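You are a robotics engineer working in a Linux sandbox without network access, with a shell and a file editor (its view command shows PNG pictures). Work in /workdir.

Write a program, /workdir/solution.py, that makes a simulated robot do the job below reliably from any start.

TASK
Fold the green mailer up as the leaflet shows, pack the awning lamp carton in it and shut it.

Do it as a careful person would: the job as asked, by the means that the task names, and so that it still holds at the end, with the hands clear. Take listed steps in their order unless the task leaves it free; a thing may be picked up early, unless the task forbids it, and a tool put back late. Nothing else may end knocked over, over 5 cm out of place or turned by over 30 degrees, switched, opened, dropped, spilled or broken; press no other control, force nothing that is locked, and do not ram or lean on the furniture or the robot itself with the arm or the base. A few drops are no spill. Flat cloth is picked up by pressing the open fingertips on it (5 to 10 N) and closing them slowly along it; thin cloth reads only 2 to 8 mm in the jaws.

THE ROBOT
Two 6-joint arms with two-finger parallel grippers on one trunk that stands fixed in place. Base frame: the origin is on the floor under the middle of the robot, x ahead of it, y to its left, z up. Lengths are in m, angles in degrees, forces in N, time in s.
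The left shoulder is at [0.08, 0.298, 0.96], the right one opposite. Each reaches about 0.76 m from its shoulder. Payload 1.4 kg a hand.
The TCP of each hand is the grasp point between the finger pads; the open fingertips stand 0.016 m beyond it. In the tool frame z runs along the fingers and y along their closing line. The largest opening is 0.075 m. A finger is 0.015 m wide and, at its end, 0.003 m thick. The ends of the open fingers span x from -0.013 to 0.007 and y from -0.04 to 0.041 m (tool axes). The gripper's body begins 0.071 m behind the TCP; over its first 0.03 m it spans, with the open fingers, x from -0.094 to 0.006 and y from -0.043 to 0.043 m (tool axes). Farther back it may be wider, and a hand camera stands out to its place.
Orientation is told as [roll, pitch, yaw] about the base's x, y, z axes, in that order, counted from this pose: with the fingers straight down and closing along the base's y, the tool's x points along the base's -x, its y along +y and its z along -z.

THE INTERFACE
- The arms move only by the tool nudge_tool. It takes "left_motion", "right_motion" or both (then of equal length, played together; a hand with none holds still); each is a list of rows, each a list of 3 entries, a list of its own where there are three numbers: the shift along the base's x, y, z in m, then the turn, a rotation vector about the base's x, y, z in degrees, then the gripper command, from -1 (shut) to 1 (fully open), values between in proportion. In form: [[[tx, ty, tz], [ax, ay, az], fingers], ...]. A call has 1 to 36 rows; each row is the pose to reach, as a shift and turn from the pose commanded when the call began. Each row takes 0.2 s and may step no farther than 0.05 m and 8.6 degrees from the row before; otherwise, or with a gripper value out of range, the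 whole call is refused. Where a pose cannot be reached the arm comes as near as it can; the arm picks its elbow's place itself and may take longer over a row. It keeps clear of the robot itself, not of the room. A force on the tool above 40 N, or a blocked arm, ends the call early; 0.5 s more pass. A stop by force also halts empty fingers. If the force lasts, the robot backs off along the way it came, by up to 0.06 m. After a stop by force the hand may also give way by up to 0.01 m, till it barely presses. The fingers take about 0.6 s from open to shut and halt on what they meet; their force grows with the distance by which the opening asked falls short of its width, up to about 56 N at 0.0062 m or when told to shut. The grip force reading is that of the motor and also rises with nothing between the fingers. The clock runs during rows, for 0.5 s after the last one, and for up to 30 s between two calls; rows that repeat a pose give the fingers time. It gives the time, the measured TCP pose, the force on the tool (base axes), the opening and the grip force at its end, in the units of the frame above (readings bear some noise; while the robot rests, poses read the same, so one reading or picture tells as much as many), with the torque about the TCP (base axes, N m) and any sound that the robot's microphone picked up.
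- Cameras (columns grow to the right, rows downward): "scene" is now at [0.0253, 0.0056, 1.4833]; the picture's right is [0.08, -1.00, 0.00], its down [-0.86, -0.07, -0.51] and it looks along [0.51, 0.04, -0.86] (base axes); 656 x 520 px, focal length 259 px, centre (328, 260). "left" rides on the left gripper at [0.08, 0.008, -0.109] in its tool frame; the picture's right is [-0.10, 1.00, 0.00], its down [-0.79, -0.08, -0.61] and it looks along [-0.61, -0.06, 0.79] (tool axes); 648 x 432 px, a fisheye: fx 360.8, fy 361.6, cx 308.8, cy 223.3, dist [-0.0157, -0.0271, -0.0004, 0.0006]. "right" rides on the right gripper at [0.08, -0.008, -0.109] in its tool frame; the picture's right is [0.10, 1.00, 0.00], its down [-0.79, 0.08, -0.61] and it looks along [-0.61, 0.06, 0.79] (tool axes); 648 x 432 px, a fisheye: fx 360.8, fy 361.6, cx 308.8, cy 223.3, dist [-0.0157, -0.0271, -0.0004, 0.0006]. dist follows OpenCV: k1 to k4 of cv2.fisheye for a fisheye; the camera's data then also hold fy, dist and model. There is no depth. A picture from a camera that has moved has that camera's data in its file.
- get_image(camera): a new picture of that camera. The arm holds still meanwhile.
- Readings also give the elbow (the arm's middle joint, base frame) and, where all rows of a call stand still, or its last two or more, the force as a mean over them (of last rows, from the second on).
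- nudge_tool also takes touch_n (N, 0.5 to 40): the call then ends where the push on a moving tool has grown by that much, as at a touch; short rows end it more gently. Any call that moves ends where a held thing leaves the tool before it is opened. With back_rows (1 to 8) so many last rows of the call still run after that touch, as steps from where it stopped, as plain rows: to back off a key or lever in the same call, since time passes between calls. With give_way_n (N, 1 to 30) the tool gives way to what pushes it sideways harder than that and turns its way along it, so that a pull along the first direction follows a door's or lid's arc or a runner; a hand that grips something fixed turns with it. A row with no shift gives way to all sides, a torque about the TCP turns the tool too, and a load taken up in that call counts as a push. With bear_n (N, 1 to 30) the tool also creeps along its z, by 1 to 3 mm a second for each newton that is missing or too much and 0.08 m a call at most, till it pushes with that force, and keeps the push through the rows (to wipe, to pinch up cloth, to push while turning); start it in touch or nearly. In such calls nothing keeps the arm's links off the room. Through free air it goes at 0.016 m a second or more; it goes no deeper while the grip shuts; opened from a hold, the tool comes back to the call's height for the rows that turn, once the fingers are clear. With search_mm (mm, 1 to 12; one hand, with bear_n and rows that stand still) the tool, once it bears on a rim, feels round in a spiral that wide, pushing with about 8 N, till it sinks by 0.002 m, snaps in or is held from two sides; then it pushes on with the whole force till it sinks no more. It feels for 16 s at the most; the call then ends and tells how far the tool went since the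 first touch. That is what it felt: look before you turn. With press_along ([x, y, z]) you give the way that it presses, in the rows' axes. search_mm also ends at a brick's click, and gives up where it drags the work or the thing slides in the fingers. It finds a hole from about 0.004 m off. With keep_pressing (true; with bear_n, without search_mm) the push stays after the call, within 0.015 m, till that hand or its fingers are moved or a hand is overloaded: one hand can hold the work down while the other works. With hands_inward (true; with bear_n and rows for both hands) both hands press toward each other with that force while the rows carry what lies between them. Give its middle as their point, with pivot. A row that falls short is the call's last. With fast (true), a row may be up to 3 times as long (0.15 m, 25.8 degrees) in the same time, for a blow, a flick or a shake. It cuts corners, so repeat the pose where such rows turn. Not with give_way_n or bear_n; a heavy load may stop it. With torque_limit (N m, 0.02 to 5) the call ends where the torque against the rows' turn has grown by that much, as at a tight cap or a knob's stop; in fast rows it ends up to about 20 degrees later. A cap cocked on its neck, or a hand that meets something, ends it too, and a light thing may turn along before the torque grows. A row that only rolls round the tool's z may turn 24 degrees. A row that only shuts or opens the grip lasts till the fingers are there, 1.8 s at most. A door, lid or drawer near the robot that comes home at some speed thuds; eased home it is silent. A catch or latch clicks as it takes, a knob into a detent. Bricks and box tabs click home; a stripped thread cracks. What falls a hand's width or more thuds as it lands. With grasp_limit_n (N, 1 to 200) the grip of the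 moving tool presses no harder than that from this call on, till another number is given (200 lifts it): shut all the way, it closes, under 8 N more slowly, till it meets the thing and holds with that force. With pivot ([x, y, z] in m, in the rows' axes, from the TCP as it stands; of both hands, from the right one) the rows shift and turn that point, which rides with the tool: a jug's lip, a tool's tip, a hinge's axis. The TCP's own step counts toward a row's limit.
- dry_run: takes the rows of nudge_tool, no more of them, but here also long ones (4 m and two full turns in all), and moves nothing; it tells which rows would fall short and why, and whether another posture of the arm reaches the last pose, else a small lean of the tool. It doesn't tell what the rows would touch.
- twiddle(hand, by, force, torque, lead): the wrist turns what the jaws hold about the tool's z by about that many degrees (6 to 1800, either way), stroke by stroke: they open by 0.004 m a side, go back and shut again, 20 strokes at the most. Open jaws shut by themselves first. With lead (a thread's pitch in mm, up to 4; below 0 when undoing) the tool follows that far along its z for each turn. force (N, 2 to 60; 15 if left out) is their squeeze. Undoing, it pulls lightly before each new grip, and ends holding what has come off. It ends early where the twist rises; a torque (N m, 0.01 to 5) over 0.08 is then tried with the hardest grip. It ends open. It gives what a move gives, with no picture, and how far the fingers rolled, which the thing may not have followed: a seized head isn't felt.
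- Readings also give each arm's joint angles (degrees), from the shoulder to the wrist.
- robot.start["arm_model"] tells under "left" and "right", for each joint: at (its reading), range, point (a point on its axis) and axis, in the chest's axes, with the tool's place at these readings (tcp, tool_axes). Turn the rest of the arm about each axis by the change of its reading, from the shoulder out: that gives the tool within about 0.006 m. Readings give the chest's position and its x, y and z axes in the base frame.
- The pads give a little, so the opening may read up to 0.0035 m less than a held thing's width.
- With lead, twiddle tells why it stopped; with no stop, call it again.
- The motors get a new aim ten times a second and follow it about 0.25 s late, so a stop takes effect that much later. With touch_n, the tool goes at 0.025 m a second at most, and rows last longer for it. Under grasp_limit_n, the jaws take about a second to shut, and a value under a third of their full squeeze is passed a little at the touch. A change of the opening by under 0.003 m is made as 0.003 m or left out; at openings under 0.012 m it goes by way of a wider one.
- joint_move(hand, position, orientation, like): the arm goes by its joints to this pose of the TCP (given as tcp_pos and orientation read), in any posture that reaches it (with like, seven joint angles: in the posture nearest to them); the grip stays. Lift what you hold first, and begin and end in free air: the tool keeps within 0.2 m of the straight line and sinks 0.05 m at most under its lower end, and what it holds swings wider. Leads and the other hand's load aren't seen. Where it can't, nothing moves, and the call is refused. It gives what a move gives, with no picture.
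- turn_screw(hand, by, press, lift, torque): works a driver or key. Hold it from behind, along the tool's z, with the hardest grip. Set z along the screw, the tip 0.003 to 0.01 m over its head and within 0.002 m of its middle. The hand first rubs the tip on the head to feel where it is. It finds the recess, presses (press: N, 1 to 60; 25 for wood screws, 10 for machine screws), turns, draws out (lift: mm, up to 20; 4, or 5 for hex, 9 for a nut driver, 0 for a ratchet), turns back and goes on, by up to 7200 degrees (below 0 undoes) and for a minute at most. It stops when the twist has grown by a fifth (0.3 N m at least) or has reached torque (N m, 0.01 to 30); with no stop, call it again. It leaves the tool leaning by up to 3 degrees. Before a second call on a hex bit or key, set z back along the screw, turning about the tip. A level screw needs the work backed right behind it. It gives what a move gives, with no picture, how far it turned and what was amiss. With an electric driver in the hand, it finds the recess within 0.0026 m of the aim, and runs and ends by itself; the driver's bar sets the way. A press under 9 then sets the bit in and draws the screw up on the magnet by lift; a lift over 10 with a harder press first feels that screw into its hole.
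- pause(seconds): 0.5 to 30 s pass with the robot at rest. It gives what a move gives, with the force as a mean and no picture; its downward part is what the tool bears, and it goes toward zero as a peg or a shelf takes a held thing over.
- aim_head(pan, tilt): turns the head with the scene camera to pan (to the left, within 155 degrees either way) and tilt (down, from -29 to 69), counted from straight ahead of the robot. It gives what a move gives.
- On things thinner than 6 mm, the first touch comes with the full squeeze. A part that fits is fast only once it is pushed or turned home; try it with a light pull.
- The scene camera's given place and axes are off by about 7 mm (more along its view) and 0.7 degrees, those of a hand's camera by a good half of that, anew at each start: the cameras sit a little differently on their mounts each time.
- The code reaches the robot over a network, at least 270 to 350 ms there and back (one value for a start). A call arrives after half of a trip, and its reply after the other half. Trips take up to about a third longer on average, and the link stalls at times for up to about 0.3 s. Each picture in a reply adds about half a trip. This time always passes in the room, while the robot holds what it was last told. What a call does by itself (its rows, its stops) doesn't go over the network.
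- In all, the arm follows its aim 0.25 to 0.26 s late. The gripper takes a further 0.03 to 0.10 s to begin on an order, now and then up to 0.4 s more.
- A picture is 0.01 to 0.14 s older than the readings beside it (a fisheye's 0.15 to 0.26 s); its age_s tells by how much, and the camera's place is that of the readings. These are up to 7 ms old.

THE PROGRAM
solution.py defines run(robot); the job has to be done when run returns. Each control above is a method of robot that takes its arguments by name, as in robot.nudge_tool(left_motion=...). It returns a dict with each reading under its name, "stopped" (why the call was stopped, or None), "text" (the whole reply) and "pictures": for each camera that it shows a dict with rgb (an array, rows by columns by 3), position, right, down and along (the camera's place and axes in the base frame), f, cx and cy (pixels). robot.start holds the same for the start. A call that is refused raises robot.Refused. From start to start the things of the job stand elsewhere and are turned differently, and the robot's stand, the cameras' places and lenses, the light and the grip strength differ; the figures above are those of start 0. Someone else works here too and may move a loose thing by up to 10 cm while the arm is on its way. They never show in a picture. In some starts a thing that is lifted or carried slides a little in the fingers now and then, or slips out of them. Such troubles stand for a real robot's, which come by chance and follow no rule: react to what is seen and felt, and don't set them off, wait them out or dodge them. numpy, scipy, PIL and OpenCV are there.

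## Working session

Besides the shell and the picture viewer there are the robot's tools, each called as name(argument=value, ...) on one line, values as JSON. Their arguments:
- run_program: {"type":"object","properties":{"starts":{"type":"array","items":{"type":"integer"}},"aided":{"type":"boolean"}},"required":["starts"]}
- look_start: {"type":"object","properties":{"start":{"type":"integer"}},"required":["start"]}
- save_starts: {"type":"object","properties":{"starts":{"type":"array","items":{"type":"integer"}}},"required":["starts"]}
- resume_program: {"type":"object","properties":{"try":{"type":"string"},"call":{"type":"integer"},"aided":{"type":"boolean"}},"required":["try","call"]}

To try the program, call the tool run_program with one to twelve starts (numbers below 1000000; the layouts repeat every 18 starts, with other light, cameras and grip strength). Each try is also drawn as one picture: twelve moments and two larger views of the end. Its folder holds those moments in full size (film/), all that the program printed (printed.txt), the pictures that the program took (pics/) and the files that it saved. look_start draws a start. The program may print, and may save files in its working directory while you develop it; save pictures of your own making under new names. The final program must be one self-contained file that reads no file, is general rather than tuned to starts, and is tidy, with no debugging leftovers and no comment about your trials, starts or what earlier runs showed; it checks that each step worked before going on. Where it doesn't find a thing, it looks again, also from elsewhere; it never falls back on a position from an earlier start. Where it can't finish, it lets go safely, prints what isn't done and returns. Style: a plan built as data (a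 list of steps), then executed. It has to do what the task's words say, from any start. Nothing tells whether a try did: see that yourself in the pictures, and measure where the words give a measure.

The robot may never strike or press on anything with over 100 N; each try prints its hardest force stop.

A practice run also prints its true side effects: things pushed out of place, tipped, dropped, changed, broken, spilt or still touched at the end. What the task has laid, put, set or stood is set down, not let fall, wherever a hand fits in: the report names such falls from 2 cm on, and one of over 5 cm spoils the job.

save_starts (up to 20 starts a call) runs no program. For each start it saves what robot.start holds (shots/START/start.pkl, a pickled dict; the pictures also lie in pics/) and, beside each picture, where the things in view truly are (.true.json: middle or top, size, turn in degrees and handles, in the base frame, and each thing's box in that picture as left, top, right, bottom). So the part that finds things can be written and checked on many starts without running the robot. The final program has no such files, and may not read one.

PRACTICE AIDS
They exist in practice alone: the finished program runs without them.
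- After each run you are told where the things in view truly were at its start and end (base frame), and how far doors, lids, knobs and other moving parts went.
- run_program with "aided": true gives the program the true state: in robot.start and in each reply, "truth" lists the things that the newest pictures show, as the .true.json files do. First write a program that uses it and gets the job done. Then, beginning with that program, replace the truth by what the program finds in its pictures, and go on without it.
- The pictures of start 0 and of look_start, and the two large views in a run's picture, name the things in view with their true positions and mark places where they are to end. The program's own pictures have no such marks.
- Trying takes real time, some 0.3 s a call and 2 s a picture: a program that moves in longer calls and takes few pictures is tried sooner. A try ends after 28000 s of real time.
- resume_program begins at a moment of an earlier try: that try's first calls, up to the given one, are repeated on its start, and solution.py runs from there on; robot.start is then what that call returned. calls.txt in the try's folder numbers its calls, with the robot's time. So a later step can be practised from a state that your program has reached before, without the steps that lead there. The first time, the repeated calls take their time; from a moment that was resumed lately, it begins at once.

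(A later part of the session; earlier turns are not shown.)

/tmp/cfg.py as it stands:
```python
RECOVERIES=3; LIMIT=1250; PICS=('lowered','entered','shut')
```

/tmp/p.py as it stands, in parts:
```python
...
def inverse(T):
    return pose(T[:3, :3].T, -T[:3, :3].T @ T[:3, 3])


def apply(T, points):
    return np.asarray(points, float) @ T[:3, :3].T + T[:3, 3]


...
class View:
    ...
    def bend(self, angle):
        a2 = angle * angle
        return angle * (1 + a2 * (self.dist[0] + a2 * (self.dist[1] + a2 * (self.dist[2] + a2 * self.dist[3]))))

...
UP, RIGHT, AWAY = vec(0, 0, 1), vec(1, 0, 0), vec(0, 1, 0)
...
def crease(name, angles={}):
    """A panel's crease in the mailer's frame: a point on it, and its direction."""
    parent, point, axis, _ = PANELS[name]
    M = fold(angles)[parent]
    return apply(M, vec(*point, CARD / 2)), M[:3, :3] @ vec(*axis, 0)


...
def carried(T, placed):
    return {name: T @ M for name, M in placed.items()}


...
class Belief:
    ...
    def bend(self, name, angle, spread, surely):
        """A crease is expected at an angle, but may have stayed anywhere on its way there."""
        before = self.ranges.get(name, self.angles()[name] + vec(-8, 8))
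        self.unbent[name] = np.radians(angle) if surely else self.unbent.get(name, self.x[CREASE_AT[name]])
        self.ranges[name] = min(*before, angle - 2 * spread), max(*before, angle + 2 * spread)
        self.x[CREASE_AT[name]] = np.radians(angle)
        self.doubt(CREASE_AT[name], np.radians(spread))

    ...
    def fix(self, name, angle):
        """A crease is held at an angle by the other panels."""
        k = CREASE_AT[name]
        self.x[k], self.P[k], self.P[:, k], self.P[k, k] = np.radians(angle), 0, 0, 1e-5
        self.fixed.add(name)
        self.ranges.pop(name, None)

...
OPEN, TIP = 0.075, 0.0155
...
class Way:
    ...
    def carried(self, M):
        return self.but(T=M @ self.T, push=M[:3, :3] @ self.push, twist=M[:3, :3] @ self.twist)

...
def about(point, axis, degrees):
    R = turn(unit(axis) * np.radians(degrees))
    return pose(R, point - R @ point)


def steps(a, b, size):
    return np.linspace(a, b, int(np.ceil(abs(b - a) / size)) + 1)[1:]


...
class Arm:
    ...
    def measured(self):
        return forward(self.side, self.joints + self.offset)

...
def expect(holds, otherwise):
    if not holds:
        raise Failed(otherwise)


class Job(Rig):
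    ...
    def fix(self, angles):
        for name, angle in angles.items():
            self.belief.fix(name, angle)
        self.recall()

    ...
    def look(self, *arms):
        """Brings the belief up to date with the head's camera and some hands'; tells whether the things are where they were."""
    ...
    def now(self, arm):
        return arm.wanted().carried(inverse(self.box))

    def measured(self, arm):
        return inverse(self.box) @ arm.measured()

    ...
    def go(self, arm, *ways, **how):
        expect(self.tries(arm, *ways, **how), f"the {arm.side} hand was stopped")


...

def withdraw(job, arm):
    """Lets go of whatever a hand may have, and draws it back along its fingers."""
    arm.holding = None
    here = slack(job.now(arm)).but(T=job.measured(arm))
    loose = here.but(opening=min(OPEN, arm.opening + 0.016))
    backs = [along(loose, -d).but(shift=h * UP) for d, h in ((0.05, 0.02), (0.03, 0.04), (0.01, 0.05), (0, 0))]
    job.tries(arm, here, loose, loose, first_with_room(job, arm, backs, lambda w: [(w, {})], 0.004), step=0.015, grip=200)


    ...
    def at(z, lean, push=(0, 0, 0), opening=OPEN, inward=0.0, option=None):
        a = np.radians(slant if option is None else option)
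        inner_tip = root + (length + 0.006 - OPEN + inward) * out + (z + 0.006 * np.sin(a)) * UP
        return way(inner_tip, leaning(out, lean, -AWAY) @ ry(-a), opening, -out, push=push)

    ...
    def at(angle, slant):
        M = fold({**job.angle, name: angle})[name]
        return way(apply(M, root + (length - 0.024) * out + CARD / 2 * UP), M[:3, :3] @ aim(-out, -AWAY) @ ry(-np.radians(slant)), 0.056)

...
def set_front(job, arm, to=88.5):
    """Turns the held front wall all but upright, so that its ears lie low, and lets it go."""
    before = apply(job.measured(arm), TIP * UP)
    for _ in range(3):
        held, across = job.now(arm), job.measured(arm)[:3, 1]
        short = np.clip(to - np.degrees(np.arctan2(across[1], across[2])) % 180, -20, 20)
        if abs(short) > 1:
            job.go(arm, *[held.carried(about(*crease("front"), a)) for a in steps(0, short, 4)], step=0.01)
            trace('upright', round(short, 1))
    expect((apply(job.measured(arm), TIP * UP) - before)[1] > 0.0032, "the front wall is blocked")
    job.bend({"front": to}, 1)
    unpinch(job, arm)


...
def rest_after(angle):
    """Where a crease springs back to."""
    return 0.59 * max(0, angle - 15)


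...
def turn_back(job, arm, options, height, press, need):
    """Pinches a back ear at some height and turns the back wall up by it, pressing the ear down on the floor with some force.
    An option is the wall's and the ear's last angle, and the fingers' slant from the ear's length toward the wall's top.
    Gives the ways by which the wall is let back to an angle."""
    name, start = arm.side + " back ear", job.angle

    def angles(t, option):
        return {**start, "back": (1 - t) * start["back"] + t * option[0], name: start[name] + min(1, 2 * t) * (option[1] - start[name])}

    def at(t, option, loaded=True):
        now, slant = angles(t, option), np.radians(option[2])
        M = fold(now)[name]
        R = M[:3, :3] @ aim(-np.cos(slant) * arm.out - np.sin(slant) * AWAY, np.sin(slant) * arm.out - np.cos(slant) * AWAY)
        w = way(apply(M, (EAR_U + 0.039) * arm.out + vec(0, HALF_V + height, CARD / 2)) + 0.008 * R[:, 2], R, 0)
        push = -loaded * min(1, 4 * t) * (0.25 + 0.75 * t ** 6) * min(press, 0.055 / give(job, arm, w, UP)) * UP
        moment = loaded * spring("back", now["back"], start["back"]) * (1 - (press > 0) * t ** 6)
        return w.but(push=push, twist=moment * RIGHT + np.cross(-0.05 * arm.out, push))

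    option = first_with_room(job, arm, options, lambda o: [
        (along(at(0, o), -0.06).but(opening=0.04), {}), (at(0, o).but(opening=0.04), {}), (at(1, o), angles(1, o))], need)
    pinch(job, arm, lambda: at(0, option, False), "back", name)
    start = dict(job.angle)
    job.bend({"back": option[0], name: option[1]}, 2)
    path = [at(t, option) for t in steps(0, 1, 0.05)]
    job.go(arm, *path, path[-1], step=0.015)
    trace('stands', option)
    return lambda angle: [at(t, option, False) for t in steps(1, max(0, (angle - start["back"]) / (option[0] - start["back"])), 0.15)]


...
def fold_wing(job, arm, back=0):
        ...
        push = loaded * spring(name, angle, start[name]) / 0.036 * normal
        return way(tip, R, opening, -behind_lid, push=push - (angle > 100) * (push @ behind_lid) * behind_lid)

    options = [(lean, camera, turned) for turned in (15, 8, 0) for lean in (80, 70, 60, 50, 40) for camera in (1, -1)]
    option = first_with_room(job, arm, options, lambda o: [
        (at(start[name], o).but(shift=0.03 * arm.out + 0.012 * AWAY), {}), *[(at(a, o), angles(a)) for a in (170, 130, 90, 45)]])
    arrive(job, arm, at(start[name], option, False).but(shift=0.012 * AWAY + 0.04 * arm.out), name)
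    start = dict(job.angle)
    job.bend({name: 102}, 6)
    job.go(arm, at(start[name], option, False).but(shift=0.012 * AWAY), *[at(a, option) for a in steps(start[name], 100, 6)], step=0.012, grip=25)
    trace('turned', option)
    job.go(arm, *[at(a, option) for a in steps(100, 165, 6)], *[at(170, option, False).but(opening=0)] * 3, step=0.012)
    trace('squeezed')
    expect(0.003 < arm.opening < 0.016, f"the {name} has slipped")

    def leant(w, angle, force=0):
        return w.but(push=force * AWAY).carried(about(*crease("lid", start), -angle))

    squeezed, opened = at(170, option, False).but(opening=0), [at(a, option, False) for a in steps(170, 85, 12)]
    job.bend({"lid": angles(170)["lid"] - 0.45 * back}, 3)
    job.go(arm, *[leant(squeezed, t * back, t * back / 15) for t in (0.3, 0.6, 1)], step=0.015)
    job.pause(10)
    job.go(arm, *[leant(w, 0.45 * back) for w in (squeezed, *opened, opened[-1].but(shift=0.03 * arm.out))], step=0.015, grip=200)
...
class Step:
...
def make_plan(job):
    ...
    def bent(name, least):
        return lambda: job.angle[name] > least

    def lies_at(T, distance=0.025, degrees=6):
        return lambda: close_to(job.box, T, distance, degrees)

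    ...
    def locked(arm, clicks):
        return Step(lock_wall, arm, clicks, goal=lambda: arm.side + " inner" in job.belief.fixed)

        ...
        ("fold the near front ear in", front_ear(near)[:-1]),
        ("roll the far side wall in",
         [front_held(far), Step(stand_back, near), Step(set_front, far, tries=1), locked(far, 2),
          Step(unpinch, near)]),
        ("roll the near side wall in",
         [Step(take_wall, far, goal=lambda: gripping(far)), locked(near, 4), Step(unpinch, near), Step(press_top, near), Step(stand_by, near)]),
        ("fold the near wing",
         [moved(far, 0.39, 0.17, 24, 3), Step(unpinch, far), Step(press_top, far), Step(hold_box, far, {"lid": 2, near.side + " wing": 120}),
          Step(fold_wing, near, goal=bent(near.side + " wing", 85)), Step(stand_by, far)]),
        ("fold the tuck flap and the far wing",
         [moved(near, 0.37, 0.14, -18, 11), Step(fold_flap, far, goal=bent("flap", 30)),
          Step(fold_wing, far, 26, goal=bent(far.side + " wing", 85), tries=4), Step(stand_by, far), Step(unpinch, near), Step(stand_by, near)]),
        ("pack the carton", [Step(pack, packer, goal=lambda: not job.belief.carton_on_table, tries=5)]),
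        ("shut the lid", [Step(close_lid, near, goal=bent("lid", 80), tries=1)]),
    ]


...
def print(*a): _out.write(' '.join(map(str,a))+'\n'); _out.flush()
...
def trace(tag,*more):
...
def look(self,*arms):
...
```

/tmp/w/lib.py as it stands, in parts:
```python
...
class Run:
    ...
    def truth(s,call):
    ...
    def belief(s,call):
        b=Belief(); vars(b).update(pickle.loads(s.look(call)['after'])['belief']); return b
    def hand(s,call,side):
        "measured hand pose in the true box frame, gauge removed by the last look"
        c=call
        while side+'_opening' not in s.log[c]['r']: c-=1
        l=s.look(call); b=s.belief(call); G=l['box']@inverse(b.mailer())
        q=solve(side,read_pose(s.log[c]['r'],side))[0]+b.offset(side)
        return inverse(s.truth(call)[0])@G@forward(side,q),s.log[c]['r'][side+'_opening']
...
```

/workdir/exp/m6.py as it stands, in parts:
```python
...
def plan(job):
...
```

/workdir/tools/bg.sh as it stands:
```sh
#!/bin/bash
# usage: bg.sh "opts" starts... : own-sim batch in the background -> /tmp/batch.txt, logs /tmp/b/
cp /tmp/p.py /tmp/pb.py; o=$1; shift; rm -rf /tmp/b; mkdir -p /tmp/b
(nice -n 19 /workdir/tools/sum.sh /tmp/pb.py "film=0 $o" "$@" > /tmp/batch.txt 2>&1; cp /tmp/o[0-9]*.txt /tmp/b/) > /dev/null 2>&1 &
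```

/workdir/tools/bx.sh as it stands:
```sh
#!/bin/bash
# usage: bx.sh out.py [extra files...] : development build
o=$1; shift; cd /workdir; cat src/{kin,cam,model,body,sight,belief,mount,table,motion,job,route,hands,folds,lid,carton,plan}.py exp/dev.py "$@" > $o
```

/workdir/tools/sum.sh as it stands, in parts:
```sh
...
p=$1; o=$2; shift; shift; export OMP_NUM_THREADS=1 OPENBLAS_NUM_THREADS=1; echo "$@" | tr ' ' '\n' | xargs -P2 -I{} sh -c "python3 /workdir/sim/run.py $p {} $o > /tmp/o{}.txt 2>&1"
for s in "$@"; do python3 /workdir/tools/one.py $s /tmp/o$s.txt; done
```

```bash
cd /workdir; cat > /tmp/e.py <<'E'
import sys; sys.path.insert(0,'/workdir/tools'); from ed import sub
sub('src/lid.py',
('''    job.bend({name: 102}, 6)
''','''    job.bend({name: start[name] + 30}, 25)
'''),
('''    expect(0.003 < arm.opening < 0.016, f"the {name} has slipped")
''','''    expect(0.0036 < arm.opening < 0.016, f"the {name} has slipped")
    job.fix({name: 102})
'''))
sub('src/folds.py',
('''    path = [at(t, option) for t in steps(0, 1, 0.05)]
    job.go(arm, *path, path[-1], step=0.015)
    trace('stands', option)''','''    path = [at(t, option) for t in steps(0, 1, 0.03)]
    job.go(arm, *path, path[-1], step=0.015)
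    trace('stands', np.round(option))'''))
sub('src/plan.py',
('''    def lies_at(''','''    def fixed(name):
        return lambda: name in job.belief.fixed

    def lies_at('''),
('''goal=lambda: arm.side + " inner" in job.belief.fixed)''','''goal=fixed(arm.side + " inner"))'''),
('''goal=bent(near.side + " wing", 85))''','''goal=fixed(near.side + " wing"), tries=3)'''),
('''goal=bent(far.side + " wing", 85), tries=4)''','''goal=fixed(far.side + " wing"), tries=4)'''))
E
python3 /tmp/e.py; tools/bx.sh /tmp/p.py; time tools/sum.sh /tmp/p.py "film=0 recover=3 frm=8" 1 11
```

```text
1 OK lid=92 flap=88 LW=105 RW=95 carton [-1,3,19] -17 992s | set_front: the front wall is blocked | roll the far side wall in: set_front has not worked | fold_wing: the left wing has slipped | pack: the right hand was stopped (+1)
11 FAIL lid=-4 flap=4 LW=-2 RW=-0 carton [404,-145,16] -58 681s | set_front: the front wall is blocked | roll the far side wall in: set_front has not worked | lock_wall: the left hand was stopped | lock_wall: the left hand was stopped (+4)
real	2m40.401s
user	3m29.475s
sys	0m2.988s
```

```bash
cd /workdir; awk '/STAGE 8/,/STAGE 9/' /tmp/o11.txt | cut -c1-200 | head -16; awk '/STAGE 8/,/STAGE 9/' /tmp/o1.txt | cut -c1-200 | head -10; grep -h -B2 -A2 "upright" runs/043_start1{26,29,30,37,38}/log.txt | grep -E "stands|upright" | cut -c1-150
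```

```text
STAGE 8 roll the far side wall in
== stand_back l [286] 524s @402,172,-90  front=82 back=39 lid=-5 flap=3 LFE=95 LBE=91 LO=35 LT=15 LI=26 RFE=90 RBE=88 RO=34 RT=16 RI=26
    look 287 l [241,140,236,137] box[4,-2]-0 carton[-2,-8]-1 l[0,2,-2] front:87/82 LBE:86/91 LO:45/35 LT:2/15 RT:1/16 RI:39/26 
  pinched [291] 532s @402,174,-90 l[-106,74,53]w2 r[55,-70,40]w2 back=43 LFE=92 LBE=88 RFE=88
  stands [90. 85. 48.] [292] 539s @394,177,-89 l[-107,35,36]w2 r[55,-72,40]w2 back=91 lid=-1 LO=26 LI=24
== set_front r [292] 539s @394,177,-89  
  upright 5.2 [293] 541s @393,177,-88 l[-106,36,36]w2 r[55,-68,40]w2 front=87
set_front: the front wall is blocked
    look 294 r [149,75,171,117] box[4,-1]-1 carton[-4,-4]+0 r[-1,0,-1] lid:-6/-0 flap:18/4 LFE:95/90 LO:41/34 LT:2/12 LW:5/-1 RT:1/15 RI:39/24 RW:8/-0 
roll the far side wall in: set_front has not worked
  RECOVER [296] 543s @385,177,-91 l[-106,34,34]w2 r[70,-61,108]w18 front=78 LO=34 LT=12
    look 298  [176,185] box[1,15]-0 carton[11,-15]-0  front:69/78 back:71/40 flap:18/4 LO:40/32 LT:2/12 LI:31/23 LW:5/-1 RBE:83/88 RT:1/15 RI:38/24 RW:8/-0 
    look 301 lr [435,83,134,431,145,236,433,131,213] box[0,12]-1 carton[9,-8]-0 l[0,-11,2] r[1,-11,-1] front:72/78 back:23/39 lid:-10/-4 flap:49/4 LFE:38/90 LBE:40/88 LO:39/32 LT:2/12 LI:17/23 LW:8/-1
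== hold_front r [304] 557s @385,177,-90 tilt(13, 14)  back=39 lid=-4
    look 306 r [194,92,205,93,205,93] box[-2,12]-1 carton[8,-4]+0 r[11,-11,-2] front:72/78 back:25/39 lid:-12/-4 flap:45/4 LFE:26/90 LBE:39/88 LO:40/32 LT:2/12 LI:17/23 LW:10/-1 RFE:55/86 RBE:33/88 RT
  pinched [310] 568s @389,177,-91 tilt(7, 9) r[40,-72,40]w2 front=66
STAGE 8 roll the far side wall in
== stand_back r [276] 509s @415,-161,-91  front=82 back=35 lid=-3 LFE=98 LBE=94 LO=43 LT=4 LI=20 RFE=97 RBE=98 RO=41 RT=21 RI=32
      option 21 -0.004
    look 277 r [318,149,309,140] box[-1,-5]-1 carton[-5,-1]+1 r[0,3,-1] RO:57/41 RT:-0/21 RI:23/31 
  pinched [281] 518s @420,-163,-91 l[-38,-73,40]w2 r[100,67,49]w2 LO=46 RO=36
  stands [90 72 40] [282] 525s @408,-164,-93 l[-40,-72,40]w2 r[114,33,30]w2 back=90 lid=0 RBE=73 RO=7 RT=17 RI=28
== set_front l [282] 525s @408,-164,-93  
  upright 5.4 [283] 527s @408,-163,-94 l[-40,-68,40]w2 r[116,33,30]w2 front=87 RO=3
set_front: the front wall is blocked
    look 284 l [225,119,258,172,260,172] box[1,-4]-0 carton[1,-2]-0 l[0,0,0] LFE:92/97 LT:-0/4 LI:26/20 RBE:80/72 RO:33/3 RT:-0/18 RI:23/28 
  stands (90, 88, 40) [274] 576s @417,191,-86 l[-85,46,28]w2 r[63,-63,42]w2 back=90 LBE=88
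  upright 9.6 [275] 578s @417,191,-86 l[-85,46,28]w2 r[65,-55,43]w2 front=88
  stands (90, 88, 40) [333] 670s @430,161,-86 tilt(1, 0) l[-112,31,19]w2 r[46,-74,41]w2 back=88
  upright 9.6 [334] 672s @430,162,-86 l[-112,32,19]w2 r[47,-67,41]w2 front=87
  stands (90, 88, 44) [272] 560s @419,164,-89 l[-108,24,30]w2 r[51,-77,43]w3 LO=42 back=90
  upright 9.9 [273] 562s @419,164,-89 l[-108,24,29]w2 r[52,-69,43]w3 front=88
  stands (90, 88, 44) [286] 571s @402,180,-87 tilt(1, 0) l[-98,51,24]w2 r[54,-60,41]w2 back=88
  upright 9.4 [287] 572s @403,182,-86 l[-98,52,24]w2 r[56,-59,41]w4 
  upright 1.8 [288] 573s @403,182,-86 l[-98,52,24]w2 r[55,-58,42]w4 
  stands (90, 80, 48) [350] 719s @397,187,-88 l[-106,47,23]w2 r[41,-59,41]w2 LO=16 LBE=79 back=89
  upright 9.4 [351] 721s @397,187,-88 l[-105,47,23]w2 r[42,-52,41]w2 front=88
  stands (90, 80, 48) [418] 864s @392,207,-90 l[-107,48,24]w2 r[39,-61,47]w2 LO=13 back=90
  upright 9.6 [419] 865s @392,207,-90 l[-107,48,24]w2 r[40,-52,47]w2 front=88
  stands (90, 88, 36) [324] 666s @416,210,-95 tilt(1, 2) l[-113,46,32]w2 r[29,-64,50]w2 back=85
  upright 7.6 [325] 667s @416,210,-95 l[-113,48,30]w2 r[29,-59,50]w2 front=86
  upright 1.3 [326] 668s @416,210,-95 l[-113,48,30]w2 r[29,-58,50]w2 
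  stands (90, 88, 44) [387] 797s @400,222,-98 l[-113,40,26]w2 r[48,-64,40]w2 back=89
  upright 10.3 [388] 798s @400,222,-98 l[-113,40,26]w2 r[50,-56,40]w2 front=88
  stands (90, 80, 48) [452] 947s @388,230,-102 l[-119,44,24]w2 r[30,-64,46]w3 LO=13 LBE=80 back=90 RBE=87
  upright 9.4 [453] 948s @388,230,-102 l[-119,44,24]w2 r[31,-57,46]w3 front=89
```

```bash
cd /workdir; cat > /tmp/e.py <<'E'
import sys; sys.path.insert(0,'/workdir/tools'); from ed import sub
sub('src/hands.py',
('''    before = apply(job.measured(arm), TIP * UP)
    for _ in range(3):
        held, across = job.now(arm), job.measured(arm)[:3, 1]
        short = np.clip(to - np.degrees(np.arctan2(across[1], across[2])) % 180, -20, 20)
        if abs(short) > 1:
            job.go(arm, *[held.carried(about(*crease("front"), a)) for a in steps(0, short, 4)], step=0.01)
            trace('upright', round(short, 1))
    expect((apply(job.measured(arm), TIP * UP) - before)[1] > 0.0032, "the front wall is blocked")
''','''    before, turned = apply(job.measured(arm), TIP * UP), 0
    for _ in range(3):
        held, across = job.now(arm), job.measured(arm)[:3, 1]
        short = np.clip(to - np.degrees(np.arctan2(across[1], across[2])) % 180, -20, 20)
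        if abs(short) > 1:
            job.go(arm, *[held.carried(about(*crease("front"), a)) for a in steps(0, short, 4)], step=0.01)
            turned += short
            trace('upright', round(short, 1), round((apply(job.measured(arm), TIP * UP) - before)[1] * 1e3, 1))
    followed = np.degrees((apply(job.measured(arm), TIP * UP) - before)[1] / before[2])
    expect(followed > turned - 6.5, "the front wall is blocked")
'''))
sub('src/plan.py',
('''        withdraw(job, arm)
    job.look()
''','''        withdraw(job, arm)
    if "back" not in job.belief.fixed:
        job.bend({"back": min(job.angle["back"], rest_after(85))}, 5, surely=True)
    job.look()
'''))
E
python3 /tmp/e.py; tools/bx.sh /tmp/p.py; time tools/sum.sh /tmp/p.py "film=0 recover=3 frm=8 upto=10" 1 11; awk '/STAGE 8/,/STAGE 10/' /tmp/o11.txt | grep -v look | cut -c1-150 | head -30; cat > /tmp/w/dev2.py <<'E'
exec(open('/tmp/w/lib.py').read())
for n in (126,129,130,131,134,135,136,137,138,141,143):
  R=Run(f'043_start{n}'); o=[]
  for m in re.finditer(r'== set_front (\w) \[(\d+)\].*\n((?:  upright.*\n)+)',R.text):
    ups=re.findall(r'upright ([-\d.]+) \[(\d+)\]',m[3]); s='left' if m[1]=='l' else 'right'
    a=apply(R.hand(int(m[2]),s)[0],TIP*UP); b=apply(R.hand(int(ups[-1][1]),s)[0],TIP*UP)
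    B=R.truth(int(m[2]))[0]; B2=R.truth(int(ups[-1][1]))[0]; b0=apply(inverse(B)@B2,b)
    o.append((round(sum(float(u[0]) for u in ups),1),round(float(np.degrees((b0-a)[1]/a[2])),1)))
  print(n,o)
E
python3 /tmp/w/dev2.py
```

```text
1 OK lid=-1 flap=-0 LW=3 RW=1 carton [523,153,16] -110 622s |  
11 OK lid=-1 flap=4 LW=-3 RW=1 carton [350,3,16] -42 638s |  
STAGE 8 roll the far side wall in
== stand_back l [286] 524s @402,172,-90  front=82 back=39 lid=-5 flap=3 LFE=95 LBE=91 LO=35 LT=15 LI=26 RFE=90 RBE=88 RO=34 RT=16 RI=26
  pinched [291] 532s @402,174,-90 l[-106,74,53]w2 r[55,-70,40]w2 back=43 LFE=92 LBE=88 RFE=88
  stands [90. 85. 48.] [292] 539s @394,177,-89 l[-107,35,36]w2 r[55,-72,40]w2 back=91 lid=-1 LO=26 LI=24
== set_front r [292] 539s @394,177,-89  
  upright 5.2 2.0 [293] 541s @393,177,-88 l[-106,36,36]w2 r[55,-68,40]w2 front=87
  let go [294] 543s @385,177,-91 l[-105,34,34]w2 r[73,-61,118]w30 front=79 LO=33 LT=12
== lock_wall r [294] 543s @385,177,-91  
  back set 93.5 87.0 [298] 551s @385,176,-92 l[-107,30,31]w2 r[252,12,80]w75 
  back set 92.8 86.9 [301] 554s @383,180,-92 l[-103,28,30]w2 r[256,14,80]w75 lid=-7
  over [304] 560s @383,182,-94 l[-106,27,30]w2 r[88,-15,67]w50 LBE=90 RFE=92 RBE=91 RO=90 RT=32 RI=48
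  half [305] 562s @387,180,-92 l[-105,27,29]w2 r[93,-26,31]w37 RFE=90 RT=52 RI=93
   TEXT 307 click, click
  squeezed [307] 580s @386,180,-92 l[-106,27,29]w2 r[106,-27,15]w9 front=84 RT=90
== unpinch l [310] 581s @387,179,-92  
  let go [311] 584s @388,179,-92 l[-108,-1,102]w30 r[106,-27,15]w8 back=84 LW=-3
STAGE 9 roll the near side wall in
== lock_wall l [311] 584s @388,179,-92  
  over [315] 594s @388,179,-92 l[-88,-15,63]w50 r[106,-27,15]w8 LBE=94 LO=91 LT=34 LI=52
  half [316] 597s @388,179,-92 l[-91,-15,31]w37 r[106,-27,15]w8 lid=-4 LT=57 LI=88
   TEXT 318 click, click
  squeezed [318] 614s @388,178,-92 l[-105,-16,19]w9 r[106,-27,15]w8 front=90 back=89 lid=-0 LBE=90 LT=90 LI=90
== unpinch l [321] 615s @388,177,-92  lid=5
  let go [322] 618s @388,178,-92 l[-105,-38,93]w30 r[106,-27,15]w8 lid=2
== press_top l [322] 618s @388,178,-92  
  pressed [327] 625s @390,175,-93 l[-104,-12,69]w2 r[106,-26,14]w8 lid=-1
== stand_by l [328] 627s @391,175,-94  
The mailer is folded, packed and shut.
END front=90 back=90 lid=-1 flap=4 LO=90 LI=90 LW=-3 RO=90 RI=90 RW=1 carton [350,3,16] -42 638s

126 [(9.6, 11.1)]
129 [(9.6, 10.3)]
130 [(9.9, 11.4)]
131 [(8.4, 8.9)]
134 [(8.2, 9.4)]
135 [(8.8, 8.6)]
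136 [(9.6, 11.3)]
137 [(11.2, 5.0), (9.4, 9.7), (9.6, 10.1)]
138 [(8.9, 6.8), (10.3, 11.4), (9.4, 9.6)]
141 [(9.2, 10.4)]
143 [(9.6, 10.2)]
real	0m52.405s
user	1m32.248s
sys	0m1.298s
```

```bash
cd /workdir; sed -i 's/followed > turned - 6.5/followed > turned - 4.5/' src/hands.py; for s in 137 138; do awk '/STAGE 8/,/STAGE 9/' runs/043_start$s/log.txt | grep -E "==|over|half|squeezed|hard|seat [05]|click|RECOVER" | sed -E 's/ l\[[^]]*\]w[0-9]+//; s/@[-0-9,]+//' | cut -c1-100 | head -34; done
```

```text
== stand_back l [280] 554s   LO=46 LFE=91 LBE=89
== set_front r [286] 571s  tilt(1, 0)  
== lock_wall r [289] 576s   
  over [293] 590s  r[86,9,73]w58 RO=90 RBE=94 RT=43 RI=37
  half [294] 592s  r[90,10,50]w42 RFE=94 RT=64 RI=62
  squeezed [295] 596s  r[103,11,38]w18 RFE=90 RBE=90 RT=54 RI=112
  hard [296] 598s  r[106,10,38]w8 RT=57 RI=123
  seat 0 [297] 601s  r[106,10,36]w10 RT=59 RI=120
  seat 5 [304] 620s  r[107,5,12]w9 
lock_wall: the right tabs have not clicked
== lock_wall r [308] 624s   RO=83 RT=38 RI=86
  over [312] 639s  r[87,3,67]w57 RO=90 RT=32 RI=71
  half [313] 641s  r[94,4,39]w42 RO=87 RT=43 RI=95
  squeezed [314] 645s  r[109,4,24]w8 RO=90 RT=58 RI=122
  seat 0 [315] 648s  r[108,4,24]w8 
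  seat 5 [322] 667s  r[109,-1,12]w9 
lock_wall: the right tabs have not clicked
  RECOVER [326] 671s  r[111,-14,64]w25 RO=80 RT=37 RI=83
== hold_front r [334] 686s   back=43 RO=50 RBE=85 RT=30 RI=66
== stand_back l [343] 703s   
== set_front r [350] 719s   
== lock_wall r [352] 723s   
  over [359] 738s  r[89,3,64]w57 RO=90 RBE=90
  half [360] 740s  r[96,7,39]w42 RO=85 RT=43 RI=95
  squeezed [361] 744s  r[111,9,23]w8 RO=90 RT=58 RI=122
  seat 0 [362] 748s  r[109,5,23]w8 
== lock_wall r [373] 771s   RO=76 RT=35 RI=80
  over [380] 784s  r[89,4,66]w57 RO=90 RT=33
  half [381] 786s  r[96,5,39]w42 LBE=82 RO=85 RT=42 RI=94
  squeezed [382] 790s  r[110,5,20]w8 RO=90 RT=58 RI=122
  seat 0 [383] 794s  r[109,5,21]w8 
  seat 5 [390] 812s  r[110,3,15]w8 
lock_wall: the right tabs have not clicked
  RECOVER [394] 816s  r[114,-9,69]w24 RO=77 RT=35 RI=77
== stand_back l [318] 649s   LO=46 LBE=90 LFE=91
== set_front r [324] 666s  tilt(1, 2)  
== lock_wall r [327] 670s   
  over [340] 696s  tilt(6, 8) r[82,14,82]w58 LBE=93 RO=90 RFE=94 RT=35 RI=36
  half [341] 698s  tilt(6, 8) r[85,16,57]w46 RBE=94 RT=65 RI=53
  squeezed [342] 703s  tilt(6, 8) r[100,16,44]w16 RBE=90 RFE=90 RT=54 RI=113
  hard [343] 705s  tilt(6, 8) r[103,16,45]w8 RI=123
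  seat 0 [344] 709s  tilt(6, 8) r[103,17,39]w10 RT=57
  seat 5 [351] 727s  tilt(7, 8) r[100,15,23]w11 
lock_wall: the right tabs have not clicked
== lock_wall r [355] 732s  tilt(8, 8)  RO=78 RT=35 RI=79
  RECOVER [363] 745s  tilt(6, 6) RO=51 RFE=86 RI=72
== hold_front r [371] 762s   LBE=90 back=37 LFE=88 RT=31
== stand_back l [380] 780s   
== set_front r [387] 797s   
== lock_wall r [389] 801s   
  over [396] 817s  r[80,1,68]w59 RO=90 RFE=90
  half [397] 819s  r[87,4,39]w42 RO=88 RT=43 RI=94
  squeezed [398] 824s  r[103,3,16]w9 RO=90 RT=58 RI=121
  seat 0 [399] 827s  r[103,4,17]w9 
  seat 5 [406] 846s  r[100,7,19]w9 
lock_wall: the right tabs have not clicked
== lock_wall r [410] 850s   RO=76 RT=37 RI=83
  over [414] 861s  r[79,1,69]w58 RO=90 RT=32 RI=72
  half [415] 863s  r[86,3,39]w42 RO=88 RT=42 RI=93
  squeezed [416] 867s  r[102,2,10]w9 RO=90 RT=58 RI=121
  seat 0 [417] 871s  r[102,1,11]w9 LBE=93
  seat 5 [424] 890s  r[103,3,9]w9 
lock_wall: the right tabs have not clicked
  RECOVER [428] 894s  r[108,-8,66]w25 RO=80 RT=38 RI=86
== hold_front r [436] 909s   LBE=90 back=82 RO=49 RBE=82 RFE=86 RT=30 RI=68
== stand_back l [445] 929s   
== set_front r [452] 947s   
== lock_wall r [454] 950s   
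```

```bash
cd /workdir; printf "RECOVERIES=3; LIMIT=1400; PICS=('entered',)\n" > /tmp/cfg.py; tools/bx.sh solution.py /tmp/cfg.py; tools/bx.sh /tmp/p.py; rm -rf /tmp/w/src044; cp -r src /tmp/w/src044; python3 -c "import ast;ast.parse(open('solution.py').read())"
tools/bg.sh "recover=3" 0 1 2 3 4 5 6 7 8 9 10 11 12 13 14 15 16 17
```

```text
(no output)
```

run_program(starts=[144,145,146,149,150,151,154,155,156,157,158,160], aided=true)

```text
start 144: the program ran to its end; ended at 957 s after 436 calls; force stops 0; side effects: none; picture: runs/044_start144/film.png
truly, at the start (base frame, m): green mailer middle [0.394, 0.272, 0.741], turned -82.0 degrees; awning lamp carton middle [0.582, -0.269, 0.756], turned -59.0 degrees; green mailer inside top [0.398, 0.273, 0.743], turned -82.0 degrees; green mailer front wall middle [0.297, 0.259, 0.741], turned to 0.0 degrees (shut 90.0, open 0.0); green mailer left front ear middle [0.279, 0.393, 0.741], turned to -0.0 degrees (shut 90.0, open 0.0); green mailer left outer wall middle [0.374, 0.411, 0.741], turned to 0.0 degrees (shut 90.0, open 0.0); green mailer left wall top middle [0.37, 0.445, 0.741], turned to 0.0 degrees (shut 90.0, open 0.0); green mailer back wall middle [0.491, 0.286, 0.741], turned to -0.0 degrees (shut 90.0, open 0.0); green mailer right front ear middle [0.316, 0.125, 0.741], turned to -0.0 degrees (shut 90.0, open 0.0); green mailer left inner wall middle [0.365, 0.479, 0.741], turned to 0.0 degrees (shut 90.0, open 0.0); green mailer left back ear middle [0.471, 0.419, 0.741], turned to 0.0 degrees (shut 90.0, open 0.0); green mailer right outer wall middle [0.413, 0.134, 0.741], turned to 0.0 degrees (shut 90.0, open 0.0); green mailer right wall top middle [0.418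, 0.099, 0.741], turned to 0.0 degrees (shut 90.0, open 0.0); green mailer right back ear middle [0.508, 0.152, 0.741], turned to 0.0 degrees (shut 90.0, open 0.0); green mailer right inner wall middle [0.422, 0.065, 0.741], turned to 0.0 degrees (shut 90.0, open 0.0); green mailer lid middle [0.586, 0.299, 0.741], turned to -0.0 degrees (shut 90.0, open 0.0)
truly, at the end (base frame, m): green mailer left wall top middle [0.384, 0.264, 0.804], turned to 93.6 degrees (shut 90.0, open 0.0); green mailer left outer wall middle [0.386, 0.267, 0.773], turned to 89.6 degrees (shut 90.0, open 0.0); green mailer left inner wall middle [0.383, 0.26, 0.773], turned to 85.8 degrees (shut 90.0, open 0.0); green mailer left lid wing middle [0.38, 0.251, 0.779], turned to 103.0 degrees (shut 90.0, open 0.0); green mailer front wall middle [0.288, 0.185, 0.773], turned to 89.4 degrees (shut 90.0, open 0.0); green mailer tuck flap middle [0.291, 0.184, 0.772], turned to 88.1 degrees (shut 90.0, open 0.0); green mailer lid middle [0.352, 0.164, 0.802], turned to 91.5 degrees (shut 90.0, open 0.0)
truly, parts that move: green mailer front wall turns from 90 (shut) to 0 (open) degrees: 0 at the start, 0 to 146.8 on the way, 89.4 at the end; green mailer left front ear turns from 90 (shut) to 0 (open) degrees: -0 at the start, -27.9 to 172 on the way, 89.6 at the end; green mailer left outer wall turns from 90 (shut) to 0 (open) degrees: 0 at the start, 0 to 96.4 on the way, 89.6 at the end; green mailer left wall top turns from 90 (shut) to 0 (open) degrees: 0 at the start, -0.5 to 99.5 on the way, 93.6 at the end; green mailer back wall turns from 90 (shut) to 0 (open) degrees: -0 at the start, -0.1 to 91.2 on the way, 90.6 at the end; green mailer right front ear turns from 90 (shut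) to 0 (open) degrees: -0 at the start, -27.9 to 172 on the way, 89.6 at the end; green mailer left inner wall turns from 90 (shut) to 0 (open) degrees: 0 at the start, 0 to 109.2 on the way, 85.8 at the end; green mailer left back ear turns from 90 (shut) to 0 (open) degrees: 0 at the start, 0 to 171.4 on the way, 89.6 at the end

start 145: the program ran to its end; ended at 981 s after 454 calls; force stops 0; side effects: none; picture: runs/044_start145/film.png
truly, at the start (base frame, m): green mailer middle [0.399, -0.088, 0.741], turned -133.0 degrees; awning lamp carton middle [0.488, -0.597, 0.756], turned 157.0 degrees; green mailer inside top [0.402, -0.09, 0.743], turned -133.0 degrees; drill bit middle [0.322, -0.407, 0.743], turned -52.0 degrees; green mailer left front ear middle [0.419, 0.077, 0.741], turned to -0.0 degrees (shut 90.0, open 0.0); green mailer left inner wall middle [0.54, 0.066, 0.741], turned to 0.0 degrees (shut 90.0, open 0.0); green mailer left wall top middle [0.517, 0.041, 0.741], turned to 0.0 degrees (shut 90.0, open 0.0); green mailer right inner wall middle [0.257, -0.242, 0.741], turned to 0.0 degrees (shut 90.0, open 0.0); green mailer front wall middle [0.327, -0.021, 0.741], turned to 0.0 degrees (shut 90.0, open 0.0); green mailer left outer wall middle [0.493, 0.015, 0.741], turned to 0.0 degrees (shut 90.0, open 0.0); green mailer right lid wing middle [0.461, -0.309, 0.741], turned to 0.0 degrees (shut 90.0, open 0.0); green mailer right back ear middle [0.379, -0.252, 0.741], turned to 0.0 degrees (shut 90.0, open 0.0)
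truly, at the end (base frame, m): drill bit middle [0.322, -0.407, 0.743], turned -52.0 degrees; green mailer right wall top middle [0.395, -0.247, 0.804], turned to 92.7 degrees (shut 90.0, open 0.0); green mailer right outer wall middle [0.396, -0.25, 0.773], turned to 89.6 degrees (shut 90.0, open 0.0); green mailer right lid wing middle [0.391, -0.239, 0.779], turned to 90.8 degrees (shut 90.0, open 0.0); green mailer right inner wall middle [0.394, -0.243, 0.773], turned to 86.6 degrees (shut 90.0, open 0.0); green mailer front wall middle [0.293, -0.175, 0.773], turned to 89.2 degrees (shut 90.0, open 0.0); green mailer tuck flap middle [0.296, -0.174, 0.772], turned to 88.7 degrees (shut 90.0, open 0.0); green mailer lid middle [0.355, -0.15, 0.802], turned to 90.9 degrees (shut 90.0, open 0.0)
truly, parts that move: green mailer left front ear turns from 90 (shut) to 0 (open) degrees: -0 at the start, -41 to 172 on the way, 89.6 at the end; green mailer left inner wall turns from 90 (shut) to 0 (open) degrees: 0 at the start, 0 to 106.9 on the way, 93.1 at the end; green mailer left wall top turns from 90 (shut) to 0 (open) degrees: 0 at the start, -0.2 to 99.2 on the way, 86.2 at the end; green mailer right inner wall turns from 90 (shut) to 0 (open) degrees: 0 at the start, 0 to 106.7 on the way, 86.6 at the end; green mailer front wall turns from 90 (shut) to 0 (open) degrees: 0 at the start, 0 to 150 on the way, 89.2 at the end; green mailer left outer wall turns from 90 (shut) to 0 (open) degrees: 0 at the start, 0 to 94.1 on the way, 89.6 at the end; green mailer right lid wing turns from 90 (shut) to 0 (open) degrees: 0 at the start, 0 to 172 on the way, 90.8 at the end; green mailer right back ear turns from 90 (shut) to 0 (open) degrees: 0 at the start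, 0 to 172 on the way, 89.6 at the end

start 146: the program ran to its end; ended at 976 s after 448 calls; force stops 0; side effects: none; picture: runs/044_start146/film.png
truly, at the start (base frame, m): green mailer middle [0.342, 0.139, 0.741], turned -78.0 degrees; awning lamp carton middle [0.614, -0.012, 0.756], turned 179.0 degrees; green mailer inside top [0.346, 0.139, 0.743], turned -78.0 degrees; green mailer left outer wall middle [0.314, 0.276, 0.741], turned to 0.0 degrees (shut 90.0, open 0.0); green mailer left wall top middle [0.308, 0.31, 0.741], turned to 0.0 degrees (shut 90.0, open 0.0); green mailer left back ear middle [0.41, 0.29, 0.741], turned to 0.0 degrees (shut 90.0, open 0.0); green mailer left front ear middle [0.221, 0.251, 0.741], turned to -0.0 degrees (shut 90.0, open 0.0); green mailer left inner wall middle [0.301, 0.344, 0.741], turned to 0.0 degrees (shut 90.0, open 0.0); green mailer back wall middle [0.439, 0.158, 0.741], turned to -0.0 degrees (shut 90.0, open 0.0); green mailer front wall middle [0.247, 0.119, 0.741], turned to 0.0 degrees (shut 90.0, open 0.0); green mailer left lid wing middle [0.51, 0.296, 0.741], turned to 0.0 degrees (shut 90.0, open 0.0); green mailer lid middle [0.533, 0.177, 0.741], turned to -0.0 degrees (shut 90.0, open 0.0); green mailer right outer wall middle [0.37, 0.001, 0.741], turned to 0.0 degrees (shut 90.0, open 0.0); green mailer right back ear middle [0.464, 0.026, 0.741], turned to 0.0 degrees (shut 90.0, open 0.0); green mailer right front ear middle [0.274, -0.013, 0.741], turned to -0.0 degrees (shut 90.0, open 0.0); green mailer right wall top middle [0.377, -0.033, 0.741], turned to 0.0 degrees (shut 90.0, open 0.0)
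truly, at the end (base frame, m): green mailer middle [0.356, 0.142, 0.741], turned -112.0 degrees; green mailer left wall top middle [0.396, 0.24, 0.804], turned to 93.5 degrees (shut 90.0, open 0.0); green mailer left outer wall middle [0.397, 0.243, 0.773], turned to 89.6 degrees (shut 90.0, open 0.0); green mailer left inner wall middle [0.394, 0.236, 0.773], turned to 85.8 degrees (shut 90.0, open 0.0); green mailer left lid wing middle [0.391, 0.227, 0.779], turned to 103.0 degrees (shut 90.0, open 0.0); green mailer front wall middle [0.294, 0.167, 0.773], turned to 89.4 degrees (shut 90.0, open 0.0); green mailer tuck flap middle [0.297, 0.166, 0.772], turned to 88.1 degrees (shut 90.0, open 0.0); green mailer lid middle [0.357, 0.142, 0.802], turned to 91.5 degrees (shut 90.0, open 0.0)
truly, parts that move: green mailer left outer wall turns from 90 (shut) to 0 (open) degrees: 0 at the start, 0 to 95.3 on the way, 89.6 at the end; green mailer left wall top turns from 90 (shut) to 0 (open) degrees: 0 at the start, -0.3 to 98.9 on the way, 93.5 at the end; green mailer left back ear turns from 90 (shut) to 0 (open) degrees: 0 at the start, 0 to 172 on the way, 89.6 at the end; green mailer left front ear turns from 90 (shut) to 0 (open) degrees: -0 at the start, -66.6 to 172 on the way, 89.6 at the end; green mailer left inner wall turns from 90 (shut) to 0 (open) degrees: 0 at the start, 0 to 108.3 on the way, 85.8 at the end; green mailer back wall turns from 90 (shut) to 0 (open) degrees: -0 at the start, -0.5 to 91.2 on the way, 90.6 at the end; green mailer front wall turns from 90 (shut) to 0 (open) degrees: 0 at the start, 0 to 157.4 on the way, 89.4 at the end; green mailer left lid wing turns from 90 (shut) to 0 (open) degrees: 0 at the start, 0 to 172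 on the way, 103 at the end

start 149: the program ran to its end; ended at 991 s after 452 calls; force stops 0; side effects: none; picture: runs/044_start149/film.png
truly, at the start (base frame, m): green mailer middle [0.271, 0.166, 0.741], turned -77.0 degrees; awning lamp carton middle [0.522, -0.092, 0.756], turned 15.0 degrees; green mailer inside top [0.275, 0.167, 0.743], turned -77.0 degrees; green mailer left outer wall middle [0.239, 0.303, 0.741], turned to 0.0 degrees (shut 90.0, open 0.0); green mailer left back ear middle [0.335, 0.319, 0.741], turned to 0.0 degrees (shut 90.0, open 0.0); green mailer left wall top middle [0.232, 0.337, 0.741], turned to 0.0 degrees (shut 90.0, open 0.0); green mailer back wall middle [0.366, 0.188, 0.741], turned to -0.0 degrees (shut 90.0, open 0.0); green mailer left inner wall middle [0.224, 0.37, 0.741], turned to 0.0 degrees (shut 90.0, open 0.0); green mailer left front ear middle [0.146, 0.276, 0.741], turned to -0.0 degrees (shut 90.0, open 0.0); green mailer left lid wing middle [0.435, 0.327, 0.741], turned to 0.0 degrees (shut 90.0, open 0.0); green mailer front wall middle [0.175, 0.144, 0.741], turned to 0.0 degrees (shut 90.0, open 0.0); green mailer lid middle [0.46, 0.21, 0.741], turned to -0.0 degrees (shut 90.0, open 0.0); green mailer right back ear middle [0.395, 0.056, 0.741], turned to 0.0 degrees (shut 90.0, open 0.0); green mailer right outer wall middle [0.302, 0.03, 0.741], turned to 0.0 degrees (shut 90.0, open 0.0); drill bit middle [0.415, -0.16, 0.743], turned -7.0 degrees; green mailer tuck flap middle [0.551, 0.23, 0.741], turned to -0.0 degrees (shut 90.0, open 0.0)
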